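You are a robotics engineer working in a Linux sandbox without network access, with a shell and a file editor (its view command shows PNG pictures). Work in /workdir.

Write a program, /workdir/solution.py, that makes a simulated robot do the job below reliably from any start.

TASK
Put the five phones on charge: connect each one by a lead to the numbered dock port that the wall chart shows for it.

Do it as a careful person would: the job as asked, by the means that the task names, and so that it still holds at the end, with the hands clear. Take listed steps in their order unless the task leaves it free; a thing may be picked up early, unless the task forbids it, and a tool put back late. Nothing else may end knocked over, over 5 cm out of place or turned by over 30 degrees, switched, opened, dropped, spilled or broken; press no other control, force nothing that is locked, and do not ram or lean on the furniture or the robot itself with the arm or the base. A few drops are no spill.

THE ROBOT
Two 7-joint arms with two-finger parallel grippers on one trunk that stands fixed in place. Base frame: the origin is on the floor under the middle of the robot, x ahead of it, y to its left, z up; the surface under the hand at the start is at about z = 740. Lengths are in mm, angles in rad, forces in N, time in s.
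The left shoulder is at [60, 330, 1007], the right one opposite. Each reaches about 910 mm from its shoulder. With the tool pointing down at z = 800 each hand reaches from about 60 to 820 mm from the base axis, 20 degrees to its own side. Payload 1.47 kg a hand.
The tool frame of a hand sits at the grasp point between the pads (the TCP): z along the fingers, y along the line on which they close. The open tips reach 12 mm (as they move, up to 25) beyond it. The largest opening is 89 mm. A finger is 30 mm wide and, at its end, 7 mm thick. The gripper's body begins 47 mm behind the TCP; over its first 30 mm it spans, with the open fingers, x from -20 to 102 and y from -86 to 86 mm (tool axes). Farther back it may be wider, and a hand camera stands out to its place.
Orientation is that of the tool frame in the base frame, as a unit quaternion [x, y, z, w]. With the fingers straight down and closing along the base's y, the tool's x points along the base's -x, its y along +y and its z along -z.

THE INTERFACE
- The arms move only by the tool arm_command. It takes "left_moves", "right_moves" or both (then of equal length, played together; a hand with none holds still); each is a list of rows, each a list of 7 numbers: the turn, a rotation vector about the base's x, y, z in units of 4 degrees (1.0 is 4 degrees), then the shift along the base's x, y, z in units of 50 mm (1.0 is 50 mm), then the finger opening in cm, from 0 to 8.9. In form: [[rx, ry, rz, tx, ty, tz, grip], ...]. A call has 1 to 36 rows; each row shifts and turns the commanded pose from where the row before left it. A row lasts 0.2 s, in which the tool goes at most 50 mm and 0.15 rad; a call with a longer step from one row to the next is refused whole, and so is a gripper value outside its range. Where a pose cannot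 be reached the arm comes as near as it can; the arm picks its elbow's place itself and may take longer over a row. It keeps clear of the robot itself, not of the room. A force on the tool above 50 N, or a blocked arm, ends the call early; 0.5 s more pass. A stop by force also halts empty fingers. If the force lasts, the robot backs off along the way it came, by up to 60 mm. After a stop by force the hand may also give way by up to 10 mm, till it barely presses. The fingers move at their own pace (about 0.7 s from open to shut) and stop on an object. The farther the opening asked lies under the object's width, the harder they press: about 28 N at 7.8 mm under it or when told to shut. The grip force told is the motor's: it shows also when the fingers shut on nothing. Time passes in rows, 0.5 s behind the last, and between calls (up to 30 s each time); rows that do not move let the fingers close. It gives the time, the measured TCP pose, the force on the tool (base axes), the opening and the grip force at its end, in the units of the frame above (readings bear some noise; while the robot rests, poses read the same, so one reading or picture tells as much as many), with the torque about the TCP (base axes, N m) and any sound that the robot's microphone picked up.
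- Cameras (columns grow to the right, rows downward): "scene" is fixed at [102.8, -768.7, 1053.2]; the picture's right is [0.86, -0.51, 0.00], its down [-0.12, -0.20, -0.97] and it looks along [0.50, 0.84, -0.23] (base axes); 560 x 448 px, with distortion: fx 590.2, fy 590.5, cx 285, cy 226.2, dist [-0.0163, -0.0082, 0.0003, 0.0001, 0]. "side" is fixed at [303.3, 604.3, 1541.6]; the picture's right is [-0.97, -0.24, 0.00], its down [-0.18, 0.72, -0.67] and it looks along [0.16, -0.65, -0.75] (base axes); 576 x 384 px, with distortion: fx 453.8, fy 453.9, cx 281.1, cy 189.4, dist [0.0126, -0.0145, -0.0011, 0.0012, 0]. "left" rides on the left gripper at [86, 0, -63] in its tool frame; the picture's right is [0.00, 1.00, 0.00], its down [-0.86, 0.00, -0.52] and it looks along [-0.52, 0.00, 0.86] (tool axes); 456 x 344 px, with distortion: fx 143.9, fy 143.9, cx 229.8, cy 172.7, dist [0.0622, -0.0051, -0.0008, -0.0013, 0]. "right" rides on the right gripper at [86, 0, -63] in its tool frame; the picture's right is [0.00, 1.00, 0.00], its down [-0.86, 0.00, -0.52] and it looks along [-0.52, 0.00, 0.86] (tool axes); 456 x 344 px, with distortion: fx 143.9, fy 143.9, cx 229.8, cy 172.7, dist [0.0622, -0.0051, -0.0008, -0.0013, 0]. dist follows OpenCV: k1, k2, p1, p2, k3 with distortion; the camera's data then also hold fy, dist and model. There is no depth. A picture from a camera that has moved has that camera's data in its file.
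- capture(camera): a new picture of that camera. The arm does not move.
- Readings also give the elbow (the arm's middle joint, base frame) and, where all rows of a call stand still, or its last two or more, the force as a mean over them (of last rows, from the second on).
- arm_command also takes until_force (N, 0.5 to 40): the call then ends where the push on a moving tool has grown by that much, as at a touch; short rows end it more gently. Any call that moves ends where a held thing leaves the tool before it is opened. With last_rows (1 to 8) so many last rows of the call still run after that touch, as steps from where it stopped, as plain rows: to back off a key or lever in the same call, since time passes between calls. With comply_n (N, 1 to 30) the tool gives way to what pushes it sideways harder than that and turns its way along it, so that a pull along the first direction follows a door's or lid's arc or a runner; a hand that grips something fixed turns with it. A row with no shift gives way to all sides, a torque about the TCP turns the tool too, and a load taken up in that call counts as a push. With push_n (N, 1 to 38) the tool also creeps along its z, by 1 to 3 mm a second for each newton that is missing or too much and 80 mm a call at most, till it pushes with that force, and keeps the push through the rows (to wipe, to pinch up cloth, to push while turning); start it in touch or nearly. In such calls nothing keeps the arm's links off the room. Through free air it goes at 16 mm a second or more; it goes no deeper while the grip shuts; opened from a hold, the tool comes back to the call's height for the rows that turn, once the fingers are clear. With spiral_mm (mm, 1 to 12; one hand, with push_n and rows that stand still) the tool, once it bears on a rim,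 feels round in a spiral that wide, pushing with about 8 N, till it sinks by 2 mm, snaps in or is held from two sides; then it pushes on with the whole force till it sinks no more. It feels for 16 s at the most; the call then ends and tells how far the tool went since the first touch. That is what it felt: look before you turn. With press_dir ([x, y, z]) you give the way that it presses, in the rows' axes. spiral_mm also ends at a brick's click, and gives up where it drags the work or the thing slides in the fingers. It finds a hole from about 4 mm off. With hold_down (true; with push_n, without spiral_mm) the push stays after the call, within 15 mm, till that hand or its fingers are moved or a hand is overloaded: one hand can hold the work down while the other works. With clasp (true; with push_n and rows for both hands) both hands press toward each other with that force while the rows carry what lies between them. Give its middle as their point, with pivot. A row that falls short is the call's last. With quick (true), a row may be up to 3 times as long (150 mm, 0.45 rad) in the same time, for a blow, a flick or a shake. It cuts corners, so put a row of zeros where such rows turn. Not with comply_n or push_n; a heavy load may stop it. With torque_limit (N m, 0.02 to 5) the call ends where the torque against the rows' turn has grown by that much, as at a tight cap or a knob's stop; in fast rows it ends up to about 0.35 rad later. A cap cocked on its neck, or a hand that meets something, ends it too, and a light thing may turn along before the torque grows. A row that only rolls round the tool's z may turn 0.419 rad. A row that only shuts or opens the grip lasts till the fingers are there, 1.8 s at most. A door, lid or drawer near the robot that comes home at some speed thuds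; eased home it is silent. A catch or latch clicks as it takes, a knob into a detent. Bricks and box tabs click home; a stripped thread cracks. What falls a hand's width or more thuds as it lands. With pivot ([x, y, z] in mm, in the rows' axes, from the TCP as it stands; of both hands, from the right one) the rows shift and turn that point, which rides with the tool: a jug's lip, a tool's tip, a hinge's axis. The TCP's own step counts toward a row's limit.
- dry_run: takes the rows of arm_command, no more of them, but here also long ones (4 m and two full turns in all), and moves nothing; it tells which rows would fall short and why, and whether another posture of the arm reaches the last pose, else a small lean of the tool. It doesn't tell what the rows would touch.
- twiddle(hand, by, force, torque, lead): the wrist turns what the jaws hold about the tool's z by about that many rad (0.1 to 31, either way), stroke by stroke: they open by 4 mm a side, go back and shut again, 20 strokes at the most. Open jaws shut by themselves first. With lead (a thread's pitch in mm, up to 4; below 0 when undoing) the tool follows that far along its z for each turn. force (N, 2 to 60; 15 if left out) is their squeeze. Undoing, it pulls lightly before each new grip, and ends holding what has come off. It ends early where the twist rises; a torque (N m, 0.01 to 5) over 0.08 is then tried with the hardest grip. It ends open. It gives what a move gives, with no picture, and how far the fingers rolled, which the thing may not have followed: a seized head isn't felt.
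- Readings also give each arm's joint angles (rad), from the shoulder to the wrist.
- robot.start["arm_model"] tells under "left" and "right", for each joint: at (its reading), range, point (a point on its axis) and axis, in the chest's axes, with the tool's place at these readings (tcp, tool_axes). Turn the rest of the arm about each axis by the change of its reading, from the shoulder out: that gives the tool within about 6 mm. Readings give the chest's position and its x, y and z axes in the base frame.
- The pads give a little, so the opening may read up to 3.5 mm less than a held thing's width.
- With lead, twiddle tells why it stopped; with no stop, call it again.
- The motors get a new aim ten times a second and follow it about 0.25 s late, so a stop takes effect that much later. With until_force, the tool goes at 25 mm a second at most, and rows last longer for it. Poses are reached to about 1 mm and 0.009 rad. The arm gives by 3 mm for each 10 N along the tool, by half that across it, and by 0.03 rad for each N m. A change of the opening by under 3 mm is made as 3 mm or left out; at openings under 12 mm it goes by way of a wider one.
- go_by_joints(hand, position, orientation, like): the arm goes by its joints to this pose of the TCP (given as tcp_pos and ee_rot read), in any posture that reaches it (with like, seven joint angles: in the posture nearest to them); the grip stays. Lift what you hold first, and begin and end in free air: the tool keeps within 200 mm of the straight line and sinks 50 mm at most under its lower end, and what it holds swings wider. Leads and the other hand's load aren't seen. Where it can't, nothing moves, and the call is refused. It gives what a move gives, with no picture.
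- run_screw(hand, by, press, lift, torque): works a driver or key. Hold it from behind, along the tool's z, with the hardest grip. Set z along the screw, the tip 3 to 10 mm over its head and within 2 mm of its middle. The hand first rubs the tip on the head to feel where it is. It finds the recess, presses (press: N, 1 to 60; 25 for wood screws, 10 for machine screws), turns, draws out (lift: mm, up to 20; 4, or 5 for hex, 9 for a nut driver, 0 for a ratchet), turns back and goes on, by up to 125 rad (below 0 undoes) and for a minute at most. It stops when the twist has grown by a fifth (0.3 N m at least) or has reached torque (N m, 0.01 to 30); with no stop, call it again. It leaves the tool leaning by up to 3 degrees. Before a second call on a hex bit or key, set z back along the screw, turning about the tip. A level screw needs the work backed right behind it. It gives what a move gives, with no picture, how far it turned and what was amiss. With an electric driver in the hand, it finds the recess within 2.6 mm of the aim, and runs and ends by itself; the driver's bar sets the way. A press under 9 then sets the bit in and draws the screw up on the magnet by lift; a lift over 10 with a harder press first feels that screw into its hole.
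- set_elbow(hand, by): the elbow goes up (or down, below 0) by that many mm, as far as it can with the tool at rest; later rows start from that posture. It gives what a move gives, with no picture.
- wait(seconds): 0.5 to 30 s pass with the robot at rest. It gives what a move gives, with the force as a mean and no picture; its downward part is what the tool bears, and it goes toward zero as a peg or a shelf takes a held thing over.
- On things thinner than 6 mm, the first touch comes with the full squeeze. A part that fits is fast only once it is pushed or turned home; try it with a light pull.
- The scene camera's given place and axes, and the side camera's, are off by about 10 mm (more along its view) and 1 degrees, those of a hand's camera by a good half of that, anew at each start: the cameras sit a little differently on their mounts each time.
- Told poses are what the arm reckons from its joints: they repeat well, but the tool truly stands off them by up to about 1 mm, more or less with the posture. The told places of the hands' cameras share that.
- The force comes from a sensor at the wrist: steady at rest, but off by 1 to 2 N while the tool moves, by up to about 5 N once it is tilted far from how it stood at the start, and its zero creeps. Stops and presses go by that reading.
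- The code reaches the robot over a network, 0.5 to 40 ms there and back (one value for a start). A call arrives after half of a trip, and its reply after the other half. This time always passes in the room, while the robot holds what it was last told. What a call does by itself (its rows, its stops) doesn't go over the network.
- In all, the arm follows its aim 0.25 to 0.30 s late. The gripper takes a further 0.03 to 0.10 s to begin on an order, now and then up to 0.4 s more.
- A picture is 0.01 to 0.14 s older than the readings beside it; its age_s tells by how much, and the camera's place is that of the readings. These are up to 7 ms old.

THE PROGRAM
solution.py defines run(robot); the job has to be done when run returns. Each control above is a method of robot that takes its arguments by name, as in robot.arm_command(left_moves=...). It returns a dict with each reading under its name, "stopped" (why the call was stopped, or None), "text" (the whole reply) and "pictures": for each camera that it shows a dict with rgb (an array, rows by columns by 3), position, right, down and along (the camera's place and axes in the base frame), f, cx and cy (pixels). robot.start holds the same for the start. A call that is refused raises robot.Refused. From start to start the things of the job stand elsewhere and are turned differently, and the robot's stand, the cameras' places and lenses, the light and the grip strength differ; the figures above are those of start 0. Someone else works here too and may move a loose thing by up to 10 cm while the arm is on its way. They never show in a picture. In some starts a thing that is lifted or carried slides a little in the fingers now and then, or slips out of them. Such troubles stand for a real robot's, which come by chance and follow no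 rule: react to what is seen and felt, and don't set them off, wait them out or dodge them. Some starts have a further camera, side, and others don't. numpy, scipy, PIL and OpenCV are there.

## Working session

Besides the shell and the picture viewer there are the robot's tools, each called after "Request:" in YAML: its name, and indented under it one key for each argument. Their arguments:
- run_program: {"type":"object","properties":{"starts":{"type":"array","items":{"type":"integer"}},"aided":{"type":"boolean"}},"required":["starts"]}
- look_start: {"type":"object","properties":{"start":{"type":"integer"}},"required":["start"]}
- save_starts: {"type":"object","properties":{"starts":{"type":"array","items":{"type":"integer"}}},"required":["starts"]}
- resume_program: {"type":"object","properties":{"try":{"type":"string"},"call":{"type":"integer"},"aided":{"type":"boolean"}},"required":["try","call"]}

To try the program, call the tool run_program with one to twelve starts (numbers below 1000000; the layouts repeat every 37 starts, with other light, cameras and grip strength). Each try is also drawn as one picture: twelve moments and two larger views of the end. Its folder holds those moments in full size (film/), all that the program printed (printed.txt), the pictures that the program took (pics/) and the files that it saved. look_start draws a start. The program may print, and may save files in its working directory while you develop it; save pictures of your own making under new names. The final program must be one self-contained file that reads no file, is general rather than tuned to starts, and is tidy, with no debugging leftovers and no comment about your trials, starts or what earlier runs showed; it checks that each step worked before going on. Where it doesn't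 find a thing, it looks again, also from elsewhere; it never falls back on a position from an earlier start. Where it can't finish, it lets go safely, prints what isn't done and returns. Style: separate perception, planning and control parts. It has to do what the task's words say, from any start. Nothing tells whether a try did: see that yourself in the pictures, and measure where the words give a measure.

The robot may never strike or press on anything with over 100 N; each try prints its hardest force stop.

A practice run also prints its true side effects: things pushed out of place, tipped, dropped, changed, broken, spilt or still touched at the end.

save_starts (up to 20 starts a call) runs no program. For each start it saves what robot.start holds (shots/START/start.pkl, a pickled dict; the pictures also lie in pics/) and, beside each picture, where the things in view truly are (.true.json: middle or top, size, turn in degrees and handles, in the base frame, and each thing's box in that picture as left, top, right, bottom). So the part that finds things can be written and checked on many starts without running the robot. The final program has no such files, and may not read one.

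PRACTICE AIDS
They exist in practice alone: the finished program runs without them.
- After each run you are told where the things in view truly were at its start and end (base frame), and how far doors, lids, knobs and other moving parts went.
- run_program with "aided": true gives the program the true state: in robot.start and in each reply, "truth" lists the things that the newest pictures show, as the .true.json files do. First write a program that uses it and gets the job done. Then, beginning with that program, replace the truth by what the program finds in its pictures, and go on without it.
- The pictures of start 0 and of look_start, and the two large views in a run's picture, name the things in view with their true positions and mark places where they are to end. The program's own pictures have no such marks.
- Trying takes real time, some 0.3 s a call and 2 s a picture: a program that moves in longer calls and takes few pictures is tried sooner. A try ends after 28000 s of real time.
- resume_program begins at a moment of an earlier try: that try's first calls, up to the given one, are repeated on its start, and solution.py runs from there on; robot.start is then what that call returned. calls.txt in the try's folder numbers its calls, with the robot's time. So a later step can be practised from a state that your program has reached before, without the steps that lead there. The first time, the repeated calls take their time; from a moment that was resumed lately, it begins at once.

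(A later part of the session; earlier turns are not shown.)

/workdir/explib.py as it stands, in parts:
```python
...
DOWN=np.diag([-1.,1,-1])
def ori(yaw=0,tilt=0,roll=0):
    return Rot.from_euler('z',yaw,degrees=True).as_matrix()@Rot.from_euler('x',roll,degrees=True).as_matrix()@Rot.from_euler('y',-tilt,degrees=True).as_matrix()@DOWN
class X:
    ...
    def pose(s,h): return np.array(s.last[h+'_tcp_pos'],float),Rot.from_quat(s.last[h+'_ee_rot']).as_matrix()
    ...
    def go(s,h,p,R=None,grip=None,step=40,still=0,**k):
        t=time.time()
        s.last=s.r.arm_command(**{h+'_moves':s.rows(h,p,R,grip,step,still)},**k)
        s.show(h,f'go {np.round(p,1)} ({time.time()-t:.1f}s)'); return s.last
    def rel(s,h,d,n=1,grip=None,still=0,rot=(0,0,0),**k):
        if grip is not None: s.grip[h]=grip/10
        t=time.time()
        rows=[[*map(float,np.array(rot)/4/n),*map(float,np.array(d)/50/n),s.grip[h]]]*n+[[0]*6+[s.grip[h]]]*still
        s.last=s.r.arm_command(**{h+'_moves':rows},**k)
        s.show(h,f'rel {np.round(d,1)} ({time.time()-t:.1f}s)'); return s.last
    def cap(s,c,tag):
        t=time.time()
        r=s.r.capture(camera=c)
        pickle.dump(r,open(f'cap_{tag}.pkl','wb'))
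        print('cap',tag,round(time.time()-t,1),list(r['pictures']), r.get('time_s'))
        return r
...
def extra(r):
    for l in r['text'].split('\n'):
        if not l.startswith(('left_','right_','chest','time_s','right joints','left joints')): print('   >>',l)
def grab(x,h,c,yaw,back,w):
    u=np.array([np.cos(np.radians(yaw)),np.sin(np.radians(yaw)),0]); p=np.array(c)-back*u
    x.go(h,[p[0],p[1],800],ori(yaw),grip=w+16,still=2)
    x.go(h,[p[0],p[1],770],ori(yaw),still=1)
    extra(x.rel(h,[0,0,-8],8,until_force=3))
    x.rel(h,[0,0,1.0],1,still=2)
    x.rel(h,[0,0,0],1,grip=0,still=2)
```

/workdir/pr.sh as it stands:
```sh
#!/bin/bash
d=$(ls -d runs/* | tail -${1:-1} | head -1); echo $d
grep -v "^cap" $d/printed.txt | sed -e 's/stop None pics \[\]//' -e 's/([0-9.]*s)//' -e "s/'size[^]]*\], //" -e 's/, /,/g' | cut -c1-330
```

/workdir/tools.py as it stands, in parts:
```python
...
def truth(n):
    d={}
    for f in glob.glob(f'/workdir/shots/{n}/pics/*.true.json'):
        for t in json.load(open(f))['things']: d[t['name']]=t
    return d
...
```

```bash
cd /workdir; ./pr.sh | grep -E "RES|Error|Trace" | sed 's/  */ /g'
```

```text
RES slim purple plug 0 0 {} start [473.5 -63. 811.3] [479.0,-63.0,789.0] 90 | dt 8.6 None [1.2,-2.1,7.4] [478.6 -64.4 818.3] [-0.1 0.7 1.4] [-7.0,13.3,-0.1] [483.0,-64.0,797.0] 89 -88.0 
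RES pull [-3.1,0.1,2.5,5.1,0.0,0.0] 12.9
RES slim purple plug 0 1 {} start [473.3 -62.8 812.6] [478.0,-63.0,791.0] 90 | dt 15.9 None [6.1,-0.8,3.1] [483.6 -63.4 814.4] [0.5 9.5 0.1] [-1.2,-0.1,-0.1] [485.0,-63.0,792.0] 80 -90.0 it sank and bears again,or i
RES pull [1.7,6.5,10.0,14.0,-0.3,-0.1] 12.4
RES slim purple plug 0 -1 {} start [473.1 -63. 809.6] [478.0,-63.0,788.0] 90 | dt 6.5 snap [8.7,-0.1,3.0] [486. -62.8 813.7] [-0.7 9.8 0. ] [-1.5,-0.3,0.3] [487.0,-63.0,792.0] 81 -90.0 it sank and bears again,or i
RES pull [1.7,5.1,9.4,13.3,16.2,19.3,20.4,0.1] 12.4
RES slim purple plug 1.5 0 {} start [473. -61.2 810.9] [478.0,-61.0,789.0] 90 | dt 9.3 None [7.7,-2.5,5.1] [484.5 -63.2 814.8] [-0.2 10. 0.8] [-0.5,0.1,-0.7] [485.0,-63.0,792.0] 78 -89.0 it sank and bears again,or i
RES pull [2.2,6.0,9.0,13.4,16.6,20.9,0.1] 12.4
RES slim purple plug -1.5 1.5 {} start [473.1 -65.1 811.8] [478.0,-65.0,790.0] 89 | dt 17.5 None [1.9,-0.8,0.1] [478.9 -65.4 811.2] [3.6 0.3 0.5] [-7.9,3.4,-1.1] [484.0,-64.0,790.0] 88 -89.0 
RES pull [-4.2,-1.3,1.0,4.4,8.5,-0.2,-0.1] 12.4
RES slim purple plug 0 0 {'pivot': [25,0,-20]} start [473.6 -62.8 811. ] [478.0,-63.0,789.0] 88 | dt 7.3 snap [6.5,-0.9,0.5] [483.7 -63.2 811.9] [-0.5 2.5 0.2] [-0.7,-0.1,-0.3] [488.0,-63.0,790.0] 86 -90.0 it sank and bears again,or i
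RES pull [2.2,5.0,9.4,14.1,16.8,-1.0,-0.1] 12.4
RES slim purple plug 0 0 {'push_n': 15} start [473. -63.8 810.4] [478.0,-64.0,789.0] 89 | dt 17.4 None [2.5,1.2,3.5] [480.1 -61.7 814.9] [ 0.1 1.7 -1.4] [-8.2,-3.3,-1.7] [484.0,-62.0,793.0] 87 -92.0 
RES pull [-6.4,-3.0,-1.5,1.6,5.6,1.1,1.7,1.6] 12.4
RES round grey plug 0 0 {} start [ 465.8 -167.5 810.8] [474.0,-167.0,789.0] 90 | dt 3.2 None [6.9,0.2,0.8] [ 481.5 -166.9 811.5] [-0.6 3.2 -0.1] [-0.5,0.1,-1.0] [488.0,-167.0,790.0] 88 -90.0 it sank and bears again,or i
RES pull [1.8,7.1,4.7,4.5,0.2,-0.2,0.1,-0.3,0.2] 8.7
RES round grey plug 0 1 {} start [ 466.5 -167.4 811.4] [474.0,-167.0,790.0] 91 | dt 4.2 snap [12.1,-0.2,1.3] [ 486.4 -166.8 811.2] [-0.6 5.3 -0.1] [-1.9,-0.2,1.1] [491.0,-167.0,789.0] 88 -90.0 it sank and bears again,or i
RES pull [1.6,6.5,9.6,13.5,13.3,0.7,0.1,-0.1,-0.2,0.2,-0.1] 8.7
RES round grey plug 0 -1 {} start [ 465.6 -167. 810.1] [473.0,-167.0,789.0] 94 | dt 4.6 snap [12.1,0.3,1.8] [ 486.5 -166.1 810.7] [-1.1 4.9 -0.1] [-0.9,0.1,-1.2] [492.0,-166.0,789.0] 90 -90.0 it sank and bears again,or i
RES pull [1.4,6.8,10.2,13.6,13.4,0.5,-0.1,0.0,-0.1,-0.1,-0.1,0.2] 9.2
RES round grey plug 1.5 0 {} start [ 465.8 -165.6 810. ] [473.0,-165.0,789.0] 95 | dt 7.9 snap [12.9,0.0,2.6] [ 487.6 -166.5 810.9] [-1. 7.6 -0.1] [-1.9,0.2,0.0] [492.0,-167.0,789.0] 89 -90.0 it sank and bears again,or i
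RES pull [1.5,5.2,10.2,13.6,14.1,4.2,0.2,-0.5,0.1,-0.2,-0.1,0.0] 8.7
RES round grey plug -1.5 1.5 {} start [ 466.6 -168.4 812.2] [473.0,-168.0,791.0] 96 | dt 5.8 snap [16.7,1.6,-0.9] [ 488.1 -166.6 810.6] [-1. 8.6 -0.3] [-2.0,0.0,0.3] [491.0,-166.0,789.0] 89 -90.0 it sank and bears again,or i
RES pull [1.6,4.5,10.0,13.7,13.7,4.2,-0.1,-0.1,0.0,0.1,0.2,0.1] 8.7
RES round grey plug 0 0 {'pivot': [25,0,-20]} start [ 466.4 -167.1 810.2] [473.0,-167.0,790.0] 98 | dt 6.4 None [8.5,-0.2,0.6] [ 482.8 -167.2 809.3] [-0.1 4.6 0.2] [0.2,0.0,-0.8] [488.0,-167.0,788.0] 92 -90.0 it sank and bears again,or i
RES pull [3.9,6.4,7.4,5.0,-0.2,-0.4,0.1,0.0,0.1] 8.7
RES round grey plug 0 0 {'push_n': 15} start [ 466.6 -167.7 810.4] [473.0,-167.0,790.0] 97 | dt 6.1 None [9.8,0.1,1.7] [ 484.1 -167.5 810.9] [0. 8.9 0.3] [-1.4,0.0,-0.2] [487.0,-167.0,790.0] 88 -90.0 it sank and bears again,or i
RES pull [2.1,8.9,4.7,0.4,0.1,0.2,0.0,0.2,0.0,0.0] 9.2
RES wide purple plug 0 0 {} start [464.9 -10.7 780.1] [470.0,-10.0,759.0] 90 | dt 4.4 None [8.7,-0.4,2.2] [479.2 -10.6 783.2] [-0.3 6.4 -0.2] [-0.3,0.0,-0.6] [482.0,-11.0,762.0] 85 -90.0 it sank and bears again,or i
RES pull [3.1,6.1,10.2,12.6,17.2,21.4,23.8,15.2,0.1] 16.1
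RES wide purple plug 0 1 {} start [466.5 -11.1 780. ] [472.0,-11.0,758.0] 88 | dt 4.7 snap [10.5,-0.1,1.9] [480.7 -10.7 783.6] [-0.7 7.5 0.1] [-1.3,0.4,-0.2] [484.0,-11.0,761.0] 85 -90.0 it sank and bears again,or i
RES pull [2.1,6.2,10.0,12.6,16.1,17.8,19.7,21.6,-0.7] 16.1
RES wide purple plug 0 -1 {} start [466. -10.4 779.1] [471.0,-10.0,758.0] 92 | dt 8.0 snap [7.8,-0.5,1.6] [479.6 -11.2 781.2] [0. 3.4 0.9] [0.4,-0.7,-0.6] [484.0,-11.0,760.0] 91 -89.0 it sank and bears again,or i
RES pull [7.4,8.9,14.2,12.3,0.8,0.0,0.1] 16.1
RES wide purple plug 1.5 0 {} start [466.7 -9.6 780.1] [472.0,-9.0,759.0] 95 | dt 4.0 snap [10.8,-0.5,2.7] [481. -10.4 782.5] [-1.3 6.7 0.1] [-1.1,-0.5,0.0] [484.0,-11.0,760.0] 89 -90.0 it sank and bears again,or i
RES pull [2.4,6.5,10.7,13.6,11.9,3.2,0.1,0.0] 16.1
RES wide purple plug -1.5 1.5 {} start [465.6 -12.2 781. ] [471.0,-12.0,760.0] 95 | dt 3.9 snap [8.1,0.8,1.5] [480.2 -10.7 782. ] [-0.3 3.8 0.1] [-1.6,0.0,-0.5] [484.0,-11.0,760.0] 89 -90.0 it sank and bears again,or i
RES pull [2.1,5.8,9.7,12.7,11.9,9.4,-0.2,0.3] 16.1
RES wide purple plug 0 0 {'pivot': [25,0,-20]} start [465.6 -10.8 780.7] [471.0,-10.0,759.0] 93 | dt 5.2 snap [6.9,0.1,0.8] [479.1 -10.6 781. ] [-0.9 1.5 0.2] [-0.4,-0.4,-0.1] [484.0,-11.0,759.0] 92 -90.0 it sank and bears again,or i
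RES pull [2.5,6.3,10.8,13.5,12.0,-0.1,0.1,0.3] 16.1
RES wide purple plug 0 0 {'push_n': 15} start [465.7 -11.4 779.8] [471.0,-11.0,758.0] 93 | dt 11.7 None [3.1,-0.5,0.8] [475.5 -11. 780.9] [ 0.3 1.7 -0.2] [-0.6,-0.2,-0.2] [480.0,-11.0,759.0] 92 -90.0 it sank and bears again,or i
RES pull [3.7,5.9,9.9,0.1,-0.3,-0.1] 16.1
```

```bash
cd /workdir; cat > solution.py <<'E'
import sys; sys.path.insert(0,'/workdir')
from explib import *
def TT(x,name):
    for c in ('right','side','scene'):
        for t in x.r.capture(camera=c)['truth']:
            if t['name']==name: return t
def bench(x,h,name,w,back,tip,sock,trials):
    t=TT(x,name); grab(x,h,t['centre'],t['yaw']+90,back,w); z0=x.pose(h)[0][2]; x.cap(h,f'{w}_grab')
    hz={16:4.5,12:4,9:4.5}[w]
    x.rel(h,[-10,0,sock[2]-740],3,still=2)
    base=np.array([sock[0]-tip-back-3,sock[1],z0+sock[2]-740-hz])
    x.go(h,base,ori(),still=1); x.go(h,base,ori(),still=1); print('BASE',name,base,TT(x,name))
    for i,(dy,dz) in enumerate(trials):
        x.go(h,base+[0,dy,dz],ori(),still=1); p0,R0=x.pose(h)
        if i%6==0: x.cap(h,f'{w}_{i}'); print('CAP',w,i,p0.tolist(),x.last['right_ee_rot'])
        r=x.rel(h,[9,0,0],9,until_force=3); p1,R=x.pose(h)
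        o=np.array([0,0,25-hz])+[-(tip+back),0,0]; o0=DOWN@o
        print('RES',w,*(p0+R0@o-base-o0).round(2),*(p1+R@o-base-o0).round(2),*r['right_contact_force'],int(r['stopped'] is not None))
        x.rel(h,[p0[0]-p1[0],0,0],1)
    print('END',TT(x,name))
    x.go(h,[t['centre'][0]-back,t['centre'][1],z0+50],ori(t['yaw']+90)); x.go(h,[t['centre'][0]-back,t['centre'][1],z0+1],ori(t['yaw']+90),still=1)
    x.rel(h,[0,0,0],1,grip=w+16,still=1); x.rel(h,[0,0,80],2)
def run(robot):
    x=X(robot); h='right'
    tr=[(a,b) for b in (-1.5,-.75,0,.75,1.5,2.25) for a in (-1.5,-.9,-.3,.3,.9,1.5)]
    bench(x,h,'slim purple plug',12,5,19,[500,-63,789],tr)
    bench(x,h,'round grey plug',9,8,23,[500,-167,789],tr)
    bench(x,h,'wide purple plug',16,5,22,[496,-11,758],tr)
E
```

```text
(no output)
```

Request:
run_program:
  starts: [0]
  aided: true

```text
start 0: the program ran to its end; ended at 456 s after 390 calls; force stops 0; side effects: none; picture: runs/007_start0/film.png
truly, at the start (base frame, mm): white charging lead middle [311.0, 241.0, 743.0]; wide white plug middle [423.0, 270.0, 744.0], turned -85.0 degrees; slim white plug middle [426.0, 218.0, 744.0], turned -97.0 degrees; black charging lead middle [311.0, 187.0, 743.0]; wide black plug middle [427.0, 170.0, 744.0], turned -106.0 degrees; slim black plug middle [407.0, 120.0, 744.0], turned -110.0 degrees; purple charging lead middle [302.0, 41.0, 742.0]; wide purple plug middle [419.0, 25.0, 744.0], turned -111.0 degrees; slim purple plug middle [399.0, -26.0, 744.0], turned -111.0 degrees; pink charging lead middle [334.0, -109.0, 742.0]; wide pink plug middle [447.0, -76.0, 744.0], turned -87.0 degrees; slim pink plug middle [450.0, -130.0, 744.0], turned -87.0 degrees; grey charging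 lead middle [267.0, -177.0, 742.0]; wide grey plug middle [383.0, -153.0, 744.0], turned -91.0 degrees; round grey plug middle [385.0, -207.0, 744.0], turned -91.0 degrees; yellow cased phone middle [560.0, -167.0, 789.0], turned -90.0 degrees
truly, at the end (base frame, mm): white charging lead middle [311.0, 241.0, 743.0]; wide white plug middle [423.0, 270.0, 744.0], turned -85.0 degrees; slim white plug middle [426.0, 218.0, 744.0], turned -97.0 degrees; black charging lead middle [311.0, 187.0, 743.0]; wide black plug middle [427.0, 170.0, 744.0], turned -106.0 degrees; slim black plug middle [407.0, 120.0, 744.0], turned -110.0 degrees; purple charging lead middle [309.0, -6.0, 742.0]; wide purple plug middle [419.0, 25.0, 744.0], turned -90.0 degrees; slim purple plug middle [426.0, -49.0, 744.0], turned -98.0 degrees; pink charging lead middle [334.0, -109.0, 742.0]; wide pink plug middle [447.0, -76.0, 744.0], turned -87.0 degrees; slim pink plug middle [450.0, -130.0, 744.0], turned -87.0 degrees; grey charging lead middle [269.0, -184.0, 742.0]; wide grey plug middle [385.0, -151.0, 744.0], turned -89.0 degrees; round grey plug middle [385.0, -207.0, 744.0], turned -90.0 degrees; orange cased phone middle [582.0, 41.0, 789.0], turned -90.0 degrees
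 28.0 stop stopped in row 9 (right hand): the force on the tool changed by as much as was asked; the commanded pose now lies on the row's line, as far along as the tool got pics []
RES 16 -0.0 0.39 2.5 6.1 0.73 1.5 -0.1 0.4 -1.0 1
rel [-6.1  0.   0. ] (1.1s) t 443.3 [465.8, -10.5, 782.0] [0.001, 1.0, 0.001, 0.0] F [-0.1, 0.0, -0.5] T [0.02, -0.01, 0.01] w 16.1 g 28.3 stop None pics []
go [466.  -10.1 781.7] (0.8s) t 444.3 [466.0, -10.5, 781.8] [0.001, 1.0, 0.001, 0.0] F [0.0, 0.0, -0.4] T [0.01, -0.01, 0.01] w 16.1 g 27.5 stop None pics []
rel [9 0 0] (3.1s) t 446.4 [471.3, -9.8, 780.7] [-0.002, 1.0, 0.0, 0.002] F [0.4, 0.3, -0.8] T [-0.02, 0.01, 0.01] w 16.1 g 27.6 stop stopped in row 8 (right hand): the force on the tool changed by as much as was asked; the commanded pose now lies on the row's line, as far along as the tool got pics []
RES 16 -0.0 0.49 2.4 5.38 1.31 1.41 0.4 0.3 -0.8 1
rel [-5.3  0.   0. ] (1.1s) t 447.1 [466.0, -9.7, 780.8] [-0.002, 1.0, 0.0, 0.002] F [0.4, 0.2, -0.4] T [-0.02, 0.06, 0.01] w 16.1 g 27.6 stop None pics []
go [466.   -9.5 781.7] (1.4s) t 448.1 [466.2, -9.8, 781.7] [-0.001, 1.0, -0.004, 0.0] F [0.1, 0.3, -0.6] T [-0.04, 0.01, 0.01] w 16.1 g 27.5 stop None pics []
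rel [9 0 0] (3.4s) t 450.4 [471.9, -9.9, 781.0] [-0.002, 1.0, -0.004, -0.001] F [0.5, 0.3, -2.7] T [0.02, 0.05, 0.02] w 16.1 g 27.7 stop stopped in row 9 (right hand): the force on the tool changed by as much as was asked; the commanded pose now lies on the row's line, as far along as the tool got pics []
RES 16 0.2 1.09 2.3 5.86 1.04 1.55 0.5 0.3 -2.7 1
rel [-5.7  0.   0. ] (1.2s) t 451.1 [465.9, -9.0, 782.2] [-0.002, 1.0, -0.004, 0.0] F [0.2, 0.2, -0.3] T [-0.02, 0.02, 0.01] w 16.1 g 28.0 stop None pics []
END {'name': 'wide purple plug', 'centre': [469.0, -9.0, 761.0], 'size': [16.0, 9.0, 44.0], 'yaw': -90.0, 'tilt': 91, 'foot_top_z': [756.0, 766.0]}
go [414.   25.  815.9] (1.6s) t 452.1 [413.7, 24.3, 815.3] [0.003, 1.0, 0.003, -0.001] F [0.4, -0.3, -0.6] T [0.04, 0.04, 0.01] w 16.1 g 28.0 stop None pics []
go [414.   25.  766.9] (2.2s) t 453.3 [414.8, 25.1, 767.3] [-0.002, 1.0, -0.001, 0.002] F [0.0, 0.1, -0.5] T [-0.01, -0.01, 0.01] w 16.1 g 27.5 stop None pics []
rel [0 0 0] (1.0s) t 454.4 [414.9, 24.9, 767.2] [-0.002, 1.0, -0.001, 0.001] F [0.0, 0.1, -0.5] T [-0.02, -0.01, 0.01] w 32.0 g 0.0 stop None pics []
rel [ 0  0 80] (0.6s) t 455.6 [414.1, 24.6, 847.8] [-0.002, 1.0, -0.001, 0.002] F [0.0, -0.1, 0.1] T [0.02, 0.0, 0.01] w 32.0 g 0.0 stop None pics []
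```

```bash
cd /workdir; ./pr.sh | grep -E "BASE|END|Error|Trace" | sed 's/  */ /g'; python3 - <<'E'
import numpy as np,cv2,glob
d=sorted(glob.glob('/workdir/runs/*'))[-1]
A=np.array([[float(v) for v in l.split()[1:]] for l in open(d+'/printed.txt') if l.startswith('RES')])
ims=[]
for w in (12,9,16):
    im=np.full((520,500,3),255,np.uint8)
    for k in range(-2,4): cv2.line(im,(250+k*100,0),(250+k*100,520),(200,200,200),1+(k==0)); cv2.line(im,(0,310-k*100),(500,310-k*100),(200,200,200),1+(k==0))
    for r in A[A[:,0]==w]:
        a=(int(250+r[2]*100),int(310-r[3]*100)); b=(int(250+r[5]*100),int(310-r[6]*100))
        cv2.line(im,a,b,(150,150,150)); cv2.circle(im,b,5,(0,160,0) if r[4]>4.5 else (0,0,255),-1); cv2.putText(im,f'{r[4]:.1f}',(b[0]+5,b[1]),0,.4,(0,0,0))
    ims.append(im)
cv2.imwrite('/workdir/tmp/a.png',np.hstack(ims))
E
```

```text
BASE slim purple plug [473. -63. 811.] {'name': 'slim purple plug','centre': [478.0,-62.0,789.0],'yaw': -90.0,'tilt': 90,'foot_top_z': [785.0,793.0]}
END {'name': 'slim purple plug','centre': [478.0,-61.0,792.0],'yaw': -90.0,'tilt': 87,'foot_top_z': [787.0,797.0]}
BASE round grey plug [ 466. -167. 810.5] {'name': 'round grey plug','centre': [474.0,-166.0,789.0],'yaw': -90.0,'tilt': 90,'foot_top_z': [785.0,794.0]}
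END {'name': 'round grey plug','centre': [474.0,-165.0,792.0],'yaw': -90.0,'tilt': 91,'foot_top_z': [787.0,796.0]}
BASE wide purple plug [466. -11. 779.4] {'name': 'wide purple plug','centre': [470.0,-11.0,759.0],'yaw': -90.0,'tilt': 90,'foot_top_z': [754.0,763.0]}
END {'name': 'wide purple plug','centre': [469.0,-9.0,761.0],'yaw': -90.0,'tilt': 91,'foot_top_z': [756.0,766.0]}
```

View /workdir/tmp/a.png

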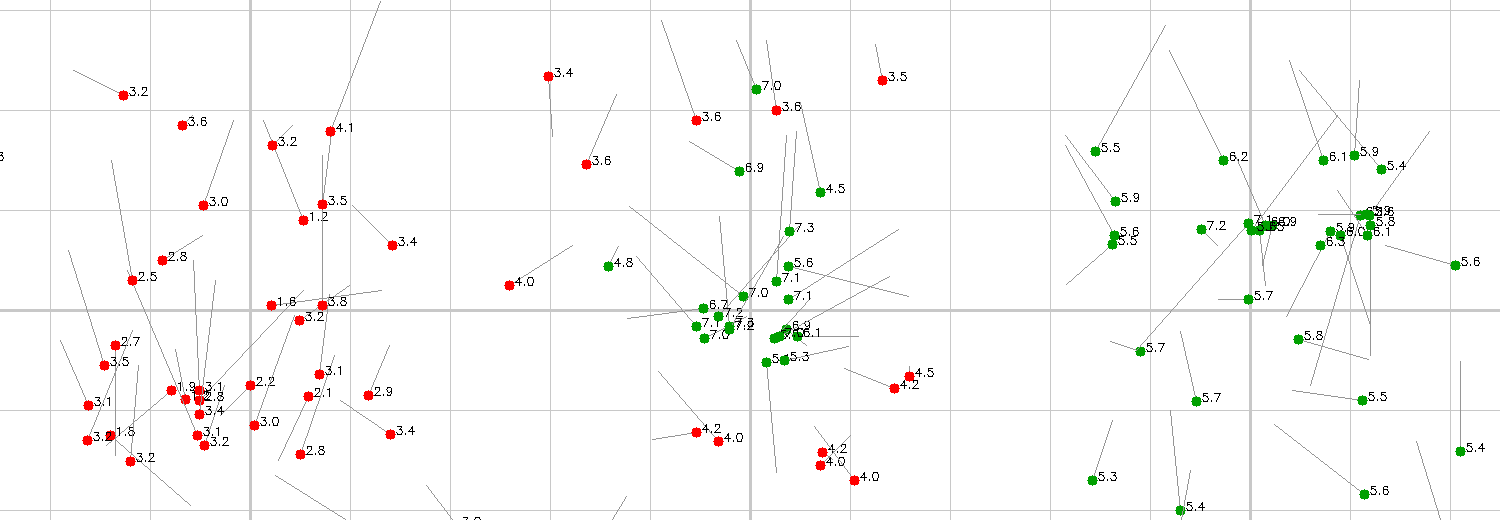

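```bash
cd /workdir; cat > solution.py <<'E'
import sys; sys.path.insert(0,'/workdir')
from explib import *
sys.stdout=open('log.txt','w',buffering=1)
def TT(x,name):
    for c in ('right','side','scene'):
        for t in x.r.capture(camera=c)['truth']:
            if t['name']==name: return t
def bench(x,h,name,w,back,tip,sock,trials):
    t=TT(x,name); grab(x,h,t['centre'],t['yaw']+90,back,w); z0=x.pose(h)[0][2]; x.cap(h,f'{w}_grab')
    hz={16:4.5,12:4,9:4.5}[w]
    x.rel(h,[-10,0,sock[2]-740],3,still=2)
    base=np.array([sock[0]-tip-back-2,sock[1],z0+sock[2]-740-hz])
    x.go(h,base,ori(),still=1); x.go(h,base,ori(),still=1); print('BASE',name,base,TT(x,name))
    o=np.array([0,0,25-hz])+[-(tip+back),0,0]; o0=DOWN@o
    def tipp():
        p,R=x.pose(h); return (p+R@o-base-o0).round(2)
    for i,(dy,dz) in enumerate(trials):
        x.go(h,base+[0,dy,dz],ori(),still=1); p0,R0=x.pose(h); a=tipp()
        r=x.rel(h,[7.5,0,0],5,still=2); p1,R=x.pose(h)
        print('RES',w,*a,*tipp(),*r['right_mean force'],int('heard' in r))
        x.rel(h,[-14,0,0],4)
        if tipp()[0]>0: x.rel(h,[-10,0,0],4); x.rel(h,[10,0,0],1)
        x.rel(h,[6.5,0,0],1)
    print('END',TT(x,name))
    x.go(h,base+[0,0,0],ori(),still=1)
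    for i in range(26):
        r=x.rel(h,[0,0,0],1,still=1) if i==0 else x.rel(h,[1,-.3*0+.3*f[1],.2*f[2]],1,still=2)
        f=r['right_mean force']; print('PROF',w,tipp(),f,r.get('heard'))
        if f[0]<-28: break
    print('END',TT(x,name))
    x.rel(h,[-45,0,0],15)
    x.go(h,[t['centre'][0]-back,t['centre'][1],z0+50],ori(t['yaw']+90)); x.go(h,[t['centre'][0]-back,t['centre'][1],z0+1],ori(t['yaw']+90),still=1)
    x.rel(h,[0,0,0],1,grip=w+16,still=1); x.rel(h,[0,0,80],2)
def run(robot):
    x=X(robot); h='right'
    tr=[(a,b) for b in (0,.7,-.7,1.4,-1.4) for a in (-1.4,-.7,0,.7,1.4)]
    bench(x,h,'slim purple plug',12,5,19,[500,-63.4,788.7],tr)
    bench(x,h,'round grey plug',9,8,23,[500,-167,789],tr)
    bench(x,h,'wide purple plug',16,5,22,[498,-11,759],tr)
E
sed -i 's#\$d/printed.txt#$d/log.txt#' pr.sh
```

```text
(no output)
```

Request:
run_program:
  starts: [0]
  aided: true

```text
start 0: the program ran to its end; ended at 535 s after 435 calls; force stops 0; side effects: none; picture: runs/008_start0/film.png
truly, at the start (base frame, mm): white charging lead middle [311.0, 241.0, 743.0]; wide white plug middle [423.0, 270.0, 744.0], turned -85.0 degrees; slim white plug middle [426.0, 218.0, 744.0], turned -97.0 degrees; black charging lead middle [311.0, 187.0, 743.0]; wide black plug middle [427.0, 170.0, 744.0], turned -106.0 degrees; slim black plug middle [407.0, 120.0, 744.0], turned -110.0 degrees; purple charging lead middle [302.0, 41.0, 742.0]; wide purple plug middle [419.0, 25.0, 744.0], turned -111.0 degrees; slim purple plug middle [399.0, -26.0, 744.0], turned -111.0 degrees; pink charging lead middle [334.0, -109.0, 742.0]; wide pink plug middle [447.0, -76.0, 744.0], turned -87.0 degrees; slim pink plug middle [450.0, -130.0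, 744.0], turned -87.0 degrees; grey charging lead middle [267.0, -177.0, 742.0]; wide grey plug middle [383.0, -153.0, 744.0], turned -91.0 degrees; round grey plug middle [385.0, -207.0, 744.0], turned -91.0 degrees; yellow cased phone middle [560.0, -167.0, 789.0], turned -90.0 degrees
truly, at the end (base frame, mm): white charging lead middle [311.0, 241.0, 743.0]; wide white plug middle [423.0, 270.0, 744.0], turned -85.0 degrees; slim white plug middle [426.0, 218.0, 744.0], turned -97.0 degrees; black charging lead middle [311.0, 187.0, 743.0]; wide black plug middle [427.0, 170.0, 744.0], turned -106.0 degrees; slim black plug middle [407.0, 120.0, 744.0], turned -110.0 degrees; purple charging lead middle [285.0, 51.0, 742.0]; wide purple plug middle [408.0, 27.0, 744.0], turned -107.0 degrees; slim purple plug middle [366.0, -27.0, 747.0], turned -119.0 degrees; pink charging lead middle [334.0, -109.0, 742.0]; wide pink plug middle [447.0, -76.0, 744.0], turned -87.0 degrees; slim pink plug middle [450.0, -130.0, 744.0], turned -87.0 degrees; grey charging lead middle [269.0, -185.0, 742.0]; wide grey plug middle [386.0, -151.0, 744.0], turned -88.0 degrees; round grey plug middle [386.0, -207.0, 744.0], turned -90.0 degrees; green cased phone middle [447.0, -72.0, 777.0], turned -116.0 degrees
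```

```bash
cd /workdir; ./pr.sh | grep -E "BASE|END|PROF|Error|Trace" | sed 's/  */ /g' | cut -c1-120; python3 - <<'E'
import numpy as np,cv2,glob
d=sorted(glob.glob('/workdir/runs/*'))[-1]
A=np.array([[float(v) for v in l.split()[1:]] for l in open(d+'/log.txt') if l.startswith('RES')])
ims=[]
for w in (12,9,16):
    im=np.full((520,500,3),255,np.uint8)
    for k in range(-2,4): cv2.line(im,(250+k*100,0),(250+k*100,520),(200,200,200),1+(k==0)); cv2.line(im,(0,260-k*100),(500,260-k*100),(200,200,200),1+(k==0))
    for r in A[A[:,0]==w]:
        a=(int(250+r[2]*100),int(260-r[3]*100)); b=(int(250+r[5]*100),int(260-r[6]*100))
        cv2.line(im,a,b,(150,150,150)); cv2.circle(im,a,5,(0,160,0) if r[4]>3.5 else (0,0,255),-1); cv2.putText(im,f'{r[4]:.1f}/{-r[7]:.0f}',(a[0]+5,a[1]),0,.4,(0,0,0))
    ims.append(im)
cv2.imwrite('/workdir/tmp/a.png',np.hstack(ims))
E
```

```text
BASE slim purple plug [474. -63.4 810.5] {'name': 'slim purple plug','centre': [479.0,-64.0,788.0],'yaw': -90.0,'tilt': 
END {'name': 'slim purple plug','centre': [478.0,-61.0,787.0],'yaw': -90.0,'tilt': 94,'foot_top_z': [782.0,793.0]}
PROF 12 [ 0.36 -0.68 -0.25] [-0.34,0.07,-0.26] None
PROF 12 [ 1.32 -0.48 -0.2 ] [-0.43,-0.03,-0.91] None
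PROF 12 [ 1.82 -0.73 -0.7 ] [-0.95,0.71,-1.38] None
PROF 12 [ 2.72 -0.58 -1.2 ] [-2.67,-0.22,-0.67] None
PROF 12 [ 2.77 -0.62 -1.14] [-3.74,-0.59,-1.44] None
PROF 12 [ 3.23 -0.43 -0.99] [-5.09,-0.42,0.46] None
PROF 12 [ 3.43 -0.43 -0.99] [-6.17,-0.68,1.06] None
PROF 12 [ 3.73 -0.43 -0.99] [-7.57,-0.25,1.61] None
PROF 12 [ 3.8 -0.63 -1.43] [-9.6,-0.43,1.23] None
PROF 12 [ 4.1 -0.58 -1.43] [-10.6,0.16,1.34] None
PROF 12 [ 4.06 -0.58 -1.38] [-11.18,0.08,1.58] None
PROF 12 [ 5.06 -0.28 -1.18] [-12.36,-0.26,2.17] None
PROF 12 [ 5.08 -0.28 -1.18] [-13.25,-0.46,0.92] None
PROF 12 [ 5.08 -0.28 -1.18] [-14.88,-0.2,1.43] None
PROF 12 [ 6.72 -0.03 -1.23] [-15.56,-0.17,1.34] None
PROF 12 [ 9.02 -0.03 -1.03] [-11.31,0.27,-0.51] snap
PROF 12 [ 8.98 -0.03 -1.08] [-11.73,0.4,-0.34] None
PROF 12 [ 9.03 -0.03 -1.02] [-14.54,-0.63,1.32] None
PROF 12 [ 9.13 0.02 -1.02] [-15.86,-0.32,1.92] None
PROF 12 [ 9.1 0.07 -1.06] [-17.45,-0.73,1.44] None
PROF 12 [ 9.06 -0.03 -1.11] [-18.94,-0.39,2.0] None
PROF 12 [ 9.12 0.02 -1.16] [-20.53,-0.05,2.63] None
PROF 12 [ 9.17 0.12 -1.1 ] [-22.84,-0.66,2.08] None
PROF 12 [ 9.13 -0.03 -1.05] [-24.32,-0.38,2.52] None
PROF 12 [ 9.2 -0.03 -1.19] [-26.05,-0.86,2.03] None
PROF 12 [ 9.3 -0.03 -1.19] [-26.29,-0.96,1.99] None
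END {'name': 'slim purple plug','centre': [488.0,-63.0,788.0],'yaw': -90.0,'tilt': 92,'foot_top_z': [784.0,793.0]}
BASE round grey plug [ 467. -167. 810.6] {'name': 'round grey plug','centre': [475.0,-168.0,789.0],'yaw': -90.0,'tilt': 
END {'name': 'round grey plug','centre': [475.0,-165.0,788.0],'yaw': -90.0,'tilt': 91,'foot_top_z': [783.0,793.0]}
PROF 9 [ 0.28 0.21 -0.48] [-0.3,-0.01,-0.3] None
PROF 9 [ 0.28 0.31 -0.38] [-0.29,0.01,-0.3] None
PROF 9 [ 2.08 0.21 -0.38] [-0.1,-0.22,-0.3] None
PROF 9 [ 3.18 -0.39 -0.38] [-0.2,-0.25,-0.38] None
PROF 9 [ 4.28 -0.09 -0.68] [-0.08,-0.25,-0.38] None
PROF 9 [ 4.94 -0.23 -0.64] [-0.7,0.02,-0.21] None
PROF 9 [ 5.54 -0.09 -0.54] [-2.35,-0.48,0.32] None
PROF 9 [ 5.74 -0.13 -0.54] [-2.86,0.26,0.03] None
PROF 9 [ 6.7 0.07 -0.7 ] [-4.15,-0.29,0.89] None
PROF 9 [ 6.72 0.07 -0.62] [-4.42,0.1,-0.41] None
PROF 9 [ 7.26 -0.03 -0.56] [-5.97,0.35,1.8] None
PROF 9 [ 8.72 -0.17 -0.52] [-4.92,-0.14,0.08] None
PROF 9 [ 9.92 -0.33 -0.52] [-4.85,0.6,-0.26] None
PROF 9 [10.22 0.13 -0.52] [-5.77,-0.19,0.1] None
PROF 9 [10.68 0.03 -0.59] [-7.85,-0.35,0.92] None
PROF 9 [ 1.108e+01 -1.000e-02 -4.900e-01] [-9.67,0.08,1.68] None
PROF 9 [ 1.118e+01 -1.000e-02 -4.900e-01] [-10.35,0.1,1.94] None
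PROF 9 [ 1.163e+01 -1.000e-02 -4.500e-01] [-12.34,-0.56,3.19] None
PROF 9 [11.71 -0.05 -0.43] [-13.23,0.09,1.99] None
PROF 9 [11.71 -0.05 -0.43] [-13.31,0.1,2.02] None
PROF 9 [12.03 -0.15 -0.55] [-14.61,-0.12,0.99] None
PROF 9 [12.38 -0.15 -0.62] [-16.25,0.29,1.35] None
PROF 9 [12.48 -0.15 -0.62] [-16.87,0.25,1.52] None
PROF 9 [15.53 0.05 -0.55] [-13.81,0.14,-0.04] snap
PROF 9 [16.13 0.05 -0.65] [-13.99,-0.16,0.47] None
PROF 9 [16.83 0.05 -0.55] [-15.35,-0.29,1.23] None
END {'name': 'round grey plug','centre': [492.0,-167.0,789.0],'yaw': -90.0,'tilt': 90,'foot_top_z': [784.0,794.0]}
BASE wide purple plug [469. -11. 787.6] {'name': 'wide purple plug','centre': [410.0,26.0,744.0],'yaw': -102.0,'tilt': 9
END {'name': 'wide purple plug','centre': [409.0,26.0,744.0],'yaw': -102.0,'tilt': 90,'foot_top_z': [740.0,749.0]}
PROF 16 [ 0.36 -0.31 -0.25] [-0.12,0.11,-0.43] None
PROF 16 [ 0.96 -0.81 -0.25] [0.05,0.09,-0.35] None
PROF 16 [ 2.36 -0.61 -0.65] [-0.02,-0.02,-0.24] None
PROF 16 [ 3.16 -0.81 -0.45] [-0.07,-0.02,-0.19] None
PROF 16 [ 4.66 -0.51 -0.35] [-0.14,-0.11,-0.27] None
PROF 16 [ 5.46 -1.11 -0.45] [-0.04,-0.1,-0.41] None
PROF 16 [ 5.96 -0.21 -0.65] [-0.24,-0.08,-0.27] None
PROF 16 [ 6.86 -0.81 -0.55] [-0.25,-0.09,-0.24] None
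PROF 16 [ 8.16 -0.21 -0.35] [-0.05,0.09,-0.17] None
PROF 16 [ 9.06 -0.91 -0.55] [-0.09,0.01,-0.24] None
PROF 16 [10.46 -0.71 -0.35] [-0.05,0.17,-0.21] None
PROF 16 [11.76 -0.31 -0.65] [-0.1,-0.14,-0.23] None
PROF 16 [11.76 -0.31 -0.55] [-0.07,-0.13,-0.24] None
PROF 16 [13.02 -0.21 -0.71] [-0.94,-0.5,-0.14] None
PROF 16 [13.02 -0.16 -0.71] [-2.34,0.17,-0.02] None
PROF 16 [12.98 -0.16 -0.76] [-5.49,-1.12,1.62] None
PROF 16 [12.98 -0.16 -0.76] [-6.84,-0.78,2.04] None
PROF 16 [12.94 -0.1 -0.82] [-7.19,0.18,0.54] None
PROF 16 [12.94 -0.15 -0.72] [-10.07,-0.95,2.09] None
PROF 16 [12.99 -0.15 -0.77] [-11.44,-0.63,2.61] None
PROF 16 [12.91 -0.19 -0.88] [-13.08,-1.05,2.11] None
PROF 16 [12.91 -0.13 -0.88] [-14.56,-0.75,2.6] None
PROF 16 [12.83 -0.08 -0.88] [-14.91,0.17,1.03] None
PROF 16 [12.78 -0.08 -0.94] [-17.99,-1.23,2.63] None
PROF 16 [12.78 -0.08 -0.94] [-19.48,-1.01,3.14] None
PROF 16 [12.78 -0.13 -0.94] [-20.04,-0.24,1.6] None
END {'name': 'wide purple plug','centre': [409.0,26.0,744.0],'yaw': -102.0,'tilt': 90,'foot_top_z': [740.0,749.0]}
```

View /workdir/tmp/a.png

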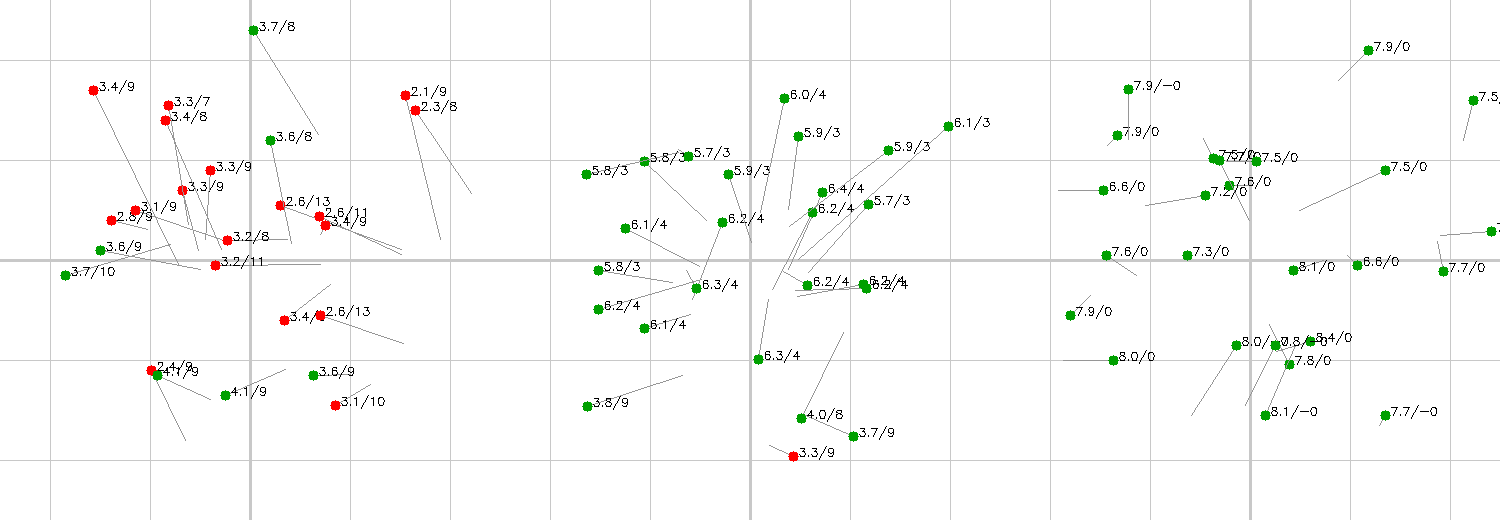

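```bash
cd /workdir; mkdir -p dev; cat > dev/aided1.py <<'E'
import sys; sys.path.insert(0,'/workdir')
from explib import *
import traceback
sys.stdout=open('log.txt','w',buffering=1)
class Arm:
    def __init__(s,rig,side):
        s.rig=rig; s.side=side; s.grip=89; s.aim,s.aimR=s.pose()
    def read(s,k): return s.rig.last[s.side+'_'+k]
    def pose(s): return np.array(s.read('tcp_pos'),float),Rot.from_quat(s.read('ee_rot')).as_matrix()
    def force(s): return np.array(s.rig.last.get(s.side+'_mean force',s.read('contact_force')),float)
    def rows(s,path,step,turn=.12):
        rows=[]; p0,R0=s.aim,s.aimR
        for p,R in path:
            R=R0 if R is None else R; rv=Rot.from_matrix(R@R0.T).as_rotvec(); d=np.array(p,float)-p0
            n=max(1,int(np.ceil(max(np.linalg.norm(d)/step,np.linalg.norm(rv)/turn))))
            rows+=[list(map(float,[*(np.degrees(rv)/4/n),*(d/50/n),s.grip/10]))]*n; p0,R0=np.array(p,float),R
        return rows,p0,R0
    def move(s,path,grip=None,step=40,still=0,free=True,**k):
        if grip is not None: s.grip=grip
        rows,p,R=s.rows(path,step); rows+=[[0]*6+[s.grip/10]]*still
        for i in range(0,len(rows),36):
            r=s.rig.last=s.rig.robot.arm_command(**{s.side+'_moves':rows[i:i+36]},**k)
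            if r['stopped']: break
        mp,mR=s.pose()
        if r['stopped']: s.aim,s.aimR=mp,mR
        else:
            s.aim,s.aimR=p,R
            if free and np.linalg.norm(mp-p)<2: s.aim=p+.25*(mp-p)
        print(' ',s.side,'t',r['time_s'],'aim',p.round(1),'at',mp,'F',s.force(),'w',s.read('width'),s.read('grasp_force'),r.get('heard',''),(r['stopped'] or '')[:90],np.round(np.degrees(Rot.from_matrix(mR@R.T).magnitude()),1), s.read('joint angles')[6])
        if np.linalg.norm(mp-p)>3 and free and not r['stopped']: extra(r)
        return r
    def by(s,d,**k): return s.move([(s.aim+d,None)],**k)
class Rig:
    def __init__(s,robot):
        s.robot=robot; s.last=robot.start; s.arms={h:Arm(s,h) for h in ('left','right')}; s.n=0; s.truth={}
    def snap(s,c,tag):
        r=s.robot.capture(camera=c); s.n+=1
        for t in r.get('truth',[]): s.truth[t['name']]=t
        pickle.dump(dict(pic=r['pictures'][c],truth=r.get('truth'),state={k:v for k,v in s.last.items() if k not in('pictures','text','truth')},cam=c,tag=tag),open(f'shot_{s.n:03d}_{c}_{tag}.pkl','wb'))
        return r
REF={'yellow cased phone':(560,-167),'red cased phone':(582,145),'blue cased phone':(582,249),'screen spray':(262,317),'green cased phone':(582,-63),'orange cased phone':(582,41)}
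KIND={'wide':(16,4.5,5,22),'slim':(12,4,4.5,19),'round':(9,4.5,8,23)}
def run(robot):
    try: main(robot)
    except Exception: traceback.print_exc(file=sys.stdout)
def main(robot):
    g=Rig(robot); L,Rt=g.arms['left'],g.arms['right']
    t=[t for t in robot.start['truth'] if t['name'] in REF][0]; off=np.r_[np.array(t['centre'][:2])-REF[t['name']],0]; print('OFF',off)
    park={'left':np.array([400,240,900.])+off,'right':np.array([400,-160,900.])+off}
    for a in (Rt,L):
        a.move([(np.r_[park[a.side][:2],a.aim[2]],None),(park[a.side],ori(0,-15))])
    for a,sg in ((L,1),(Rt,-1)):
        y=park[a.side][1]
        for i,(dx,dy,z,yaw,tilt) in enumerate([(50,-40*sg,830,0,0),(60,-40*sg,850,0,30),(50,-20*sg,830,35*sg,10),(30,-80*sg,830,-25*sg,10),(70,-20*sg,850,0,-25)]):
            a.move([(park[a.side]+[dx,dy,z-900],ori(yaw,tilt))],grip=89 if i%2==0 else 30,still=2); g.snap(a.side,f'cal{i}')
        a.move([(park[a.side],ori(0,-15))],grip=89)
    def survey():
        for a in (L,Rt): a.move([(np.r_[a.aim[:2],900],None),(park[a.side],ori(0,-15))],grip=89,still=1); g.snap(a.side,'survey')
        g.snap('scene','survey')
    phones={'blue':249,'red':145,'orange':41,'green':-63,'yellow':-167}; port={'blue':2,'red':4,'orange':1,'green':5,'yellow':3}
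    pairs=[('purple','red'),('black','orange'),('white','blue'),('pink','green'),('grey','yellow')]
    W=[(f'wide {l} plug',np.array([498,301-104*port[p],759.])+off) for l,p in pairs]
    S=[(f'{"round" if l=="grey" else "slim"} {l} plug',np.array([500,phones[p],788.7])+off) for l,p in pairs]
    jobs=[j for ws in zip(W,S) for j in ws] if MODE==0 else W+S
    for name,sock in jobs:
        survey(); t=g.truth[name]; print('JOB',name,t['centre'],t['yaw']+90,t['tilt'],t['foot_top_z'],sock)
        w,hz,back,tip=KIND[name.split()[0]]; yaw=(t['yaw']+90+180)%360-180
        u=np.array([np.cos(np.radians(yaw)),np.sin(np.radians(yaw)),0]); p=np.array(t['centre'])-back*u
        side='left' if (p[1]+sock[1])/2+2*yaw>0 else 'right'; a=g.arms[side]; o=g.arms['right' if side=='left' else 'left']; sg=1 if side=='left' else -1
        o.move([(np.array([330,-sg*420,1000]),ori())])
        a.move([(np.r_[p[:2],880],ori(yaw)),(np.r_[p[:2]+20*u[:2],835],None)],grip=w+8 if w>9 else 18,still=1); g.snap(side,'hover')
        t=g.truth[name]; yaw=(t['yaw']+90+180)%360-180; u=np.array([np.cos(np.radians(yaw)),np.sin(np.radians(yaw)),0]); p=np.array(t['centre'])-back*u
        a.move([(np.r_[p[:2],830],ori(yaw))]); r=a.move([(np.r_[p[:2],780],ori(yaw))],step=5,until_force=4,still=1); g.snap(side,'low')
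        r=a.move([(np.r_[p[:2],762],None)],step=1.2,until_force=2.5); zt=a.pose()[0][2]; print('TOUCH',a.pose()[0])
        a.by([0,0,.7]); a.by([0,0,0],grip=0,still=1); z0=a.pose()[0][2]; g.snap(side,'grip'); print('GRIP',g.truth[name],a.pose()[0])
        if abs(a.read('width')-w)>2.5:
            print('BADGRIP'); a.by([0,0,0],grip=w+10); a.by([0,0,80]); continue
        goal=np.r_[sock[0]-tip-back,sock[1],z0+sock[2]-740-hz]
        a.move([(np.r_[a.aim[:2]-10*u[:2],835],None)],step=20,still=1); g.snap(side,'lift')
        a.move([(np.r_[goal[0]-25,goal[1],835],ori()),(goal-[15,0,0],None),(goal-[3,0,0],None)],step=20,still=1); g.snap(side,'pre'); print('PRE',g.truth[name],a.pose()[0])
        if a.read('width')<3: print('LOST'); a.by([-20,0,80]); continue
        ok=False
        for dy,dz in [(0,0),(0,1.3),(0,-1.3),(1.3,0),(-1.3,0)]:
            a.move([(goal+[-3,dy,dz],ori())]); f0=a.force(); f=np.zeros(3); start=a.aim.copy()
            for i in range(14):
                r=a.by([5 if i==0 else 3,.35*f[1],.25*f[2]-.03*(i>0)*0],step=1.5,still=2,free=False); f=a.force()-f0
                depth=a.pose()[0][0]-goal[0]
                if r.get('heard') and 'snap' in r['heard']: ok=True; break
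                if f[0]<-30 or (f[0]<-14 and depth<1): break
            print('PUSH',name,dy,dz,ok,'depth',round(depth,1),f.round(1),a.pose()[0]-goal)
            if ok: break
            a.move([(start,None)],step=3)
        if ok:
            for i in range(2):
                f=a.force()-f0; a.by(f*[.45,.35,.25]+[.5,0,0],step=3,still=2,free=False)
            print('SEATED',name,a.pose()[0]-goal,np.degrees(Rot.from_matrix(a.pose()[1]@DOWN.T).as_rotvec()).round(1)); g.snap(side,'seated')
        a.by([0,0,0],grip=w+8 if w>9 else 18,still=1); a.by([-2,0,0]); a.by([0,0,60],step=20); g.snap(side,'after'); print('AFTER',g.truth[name])
    survey()
E
cat > solution.py <<'E'
import sys; sys.path.insert(0,'/workdir/dev')
import aided1; aided1.MODE=0
run=aided1.run
E
```

```text
(no output)
```

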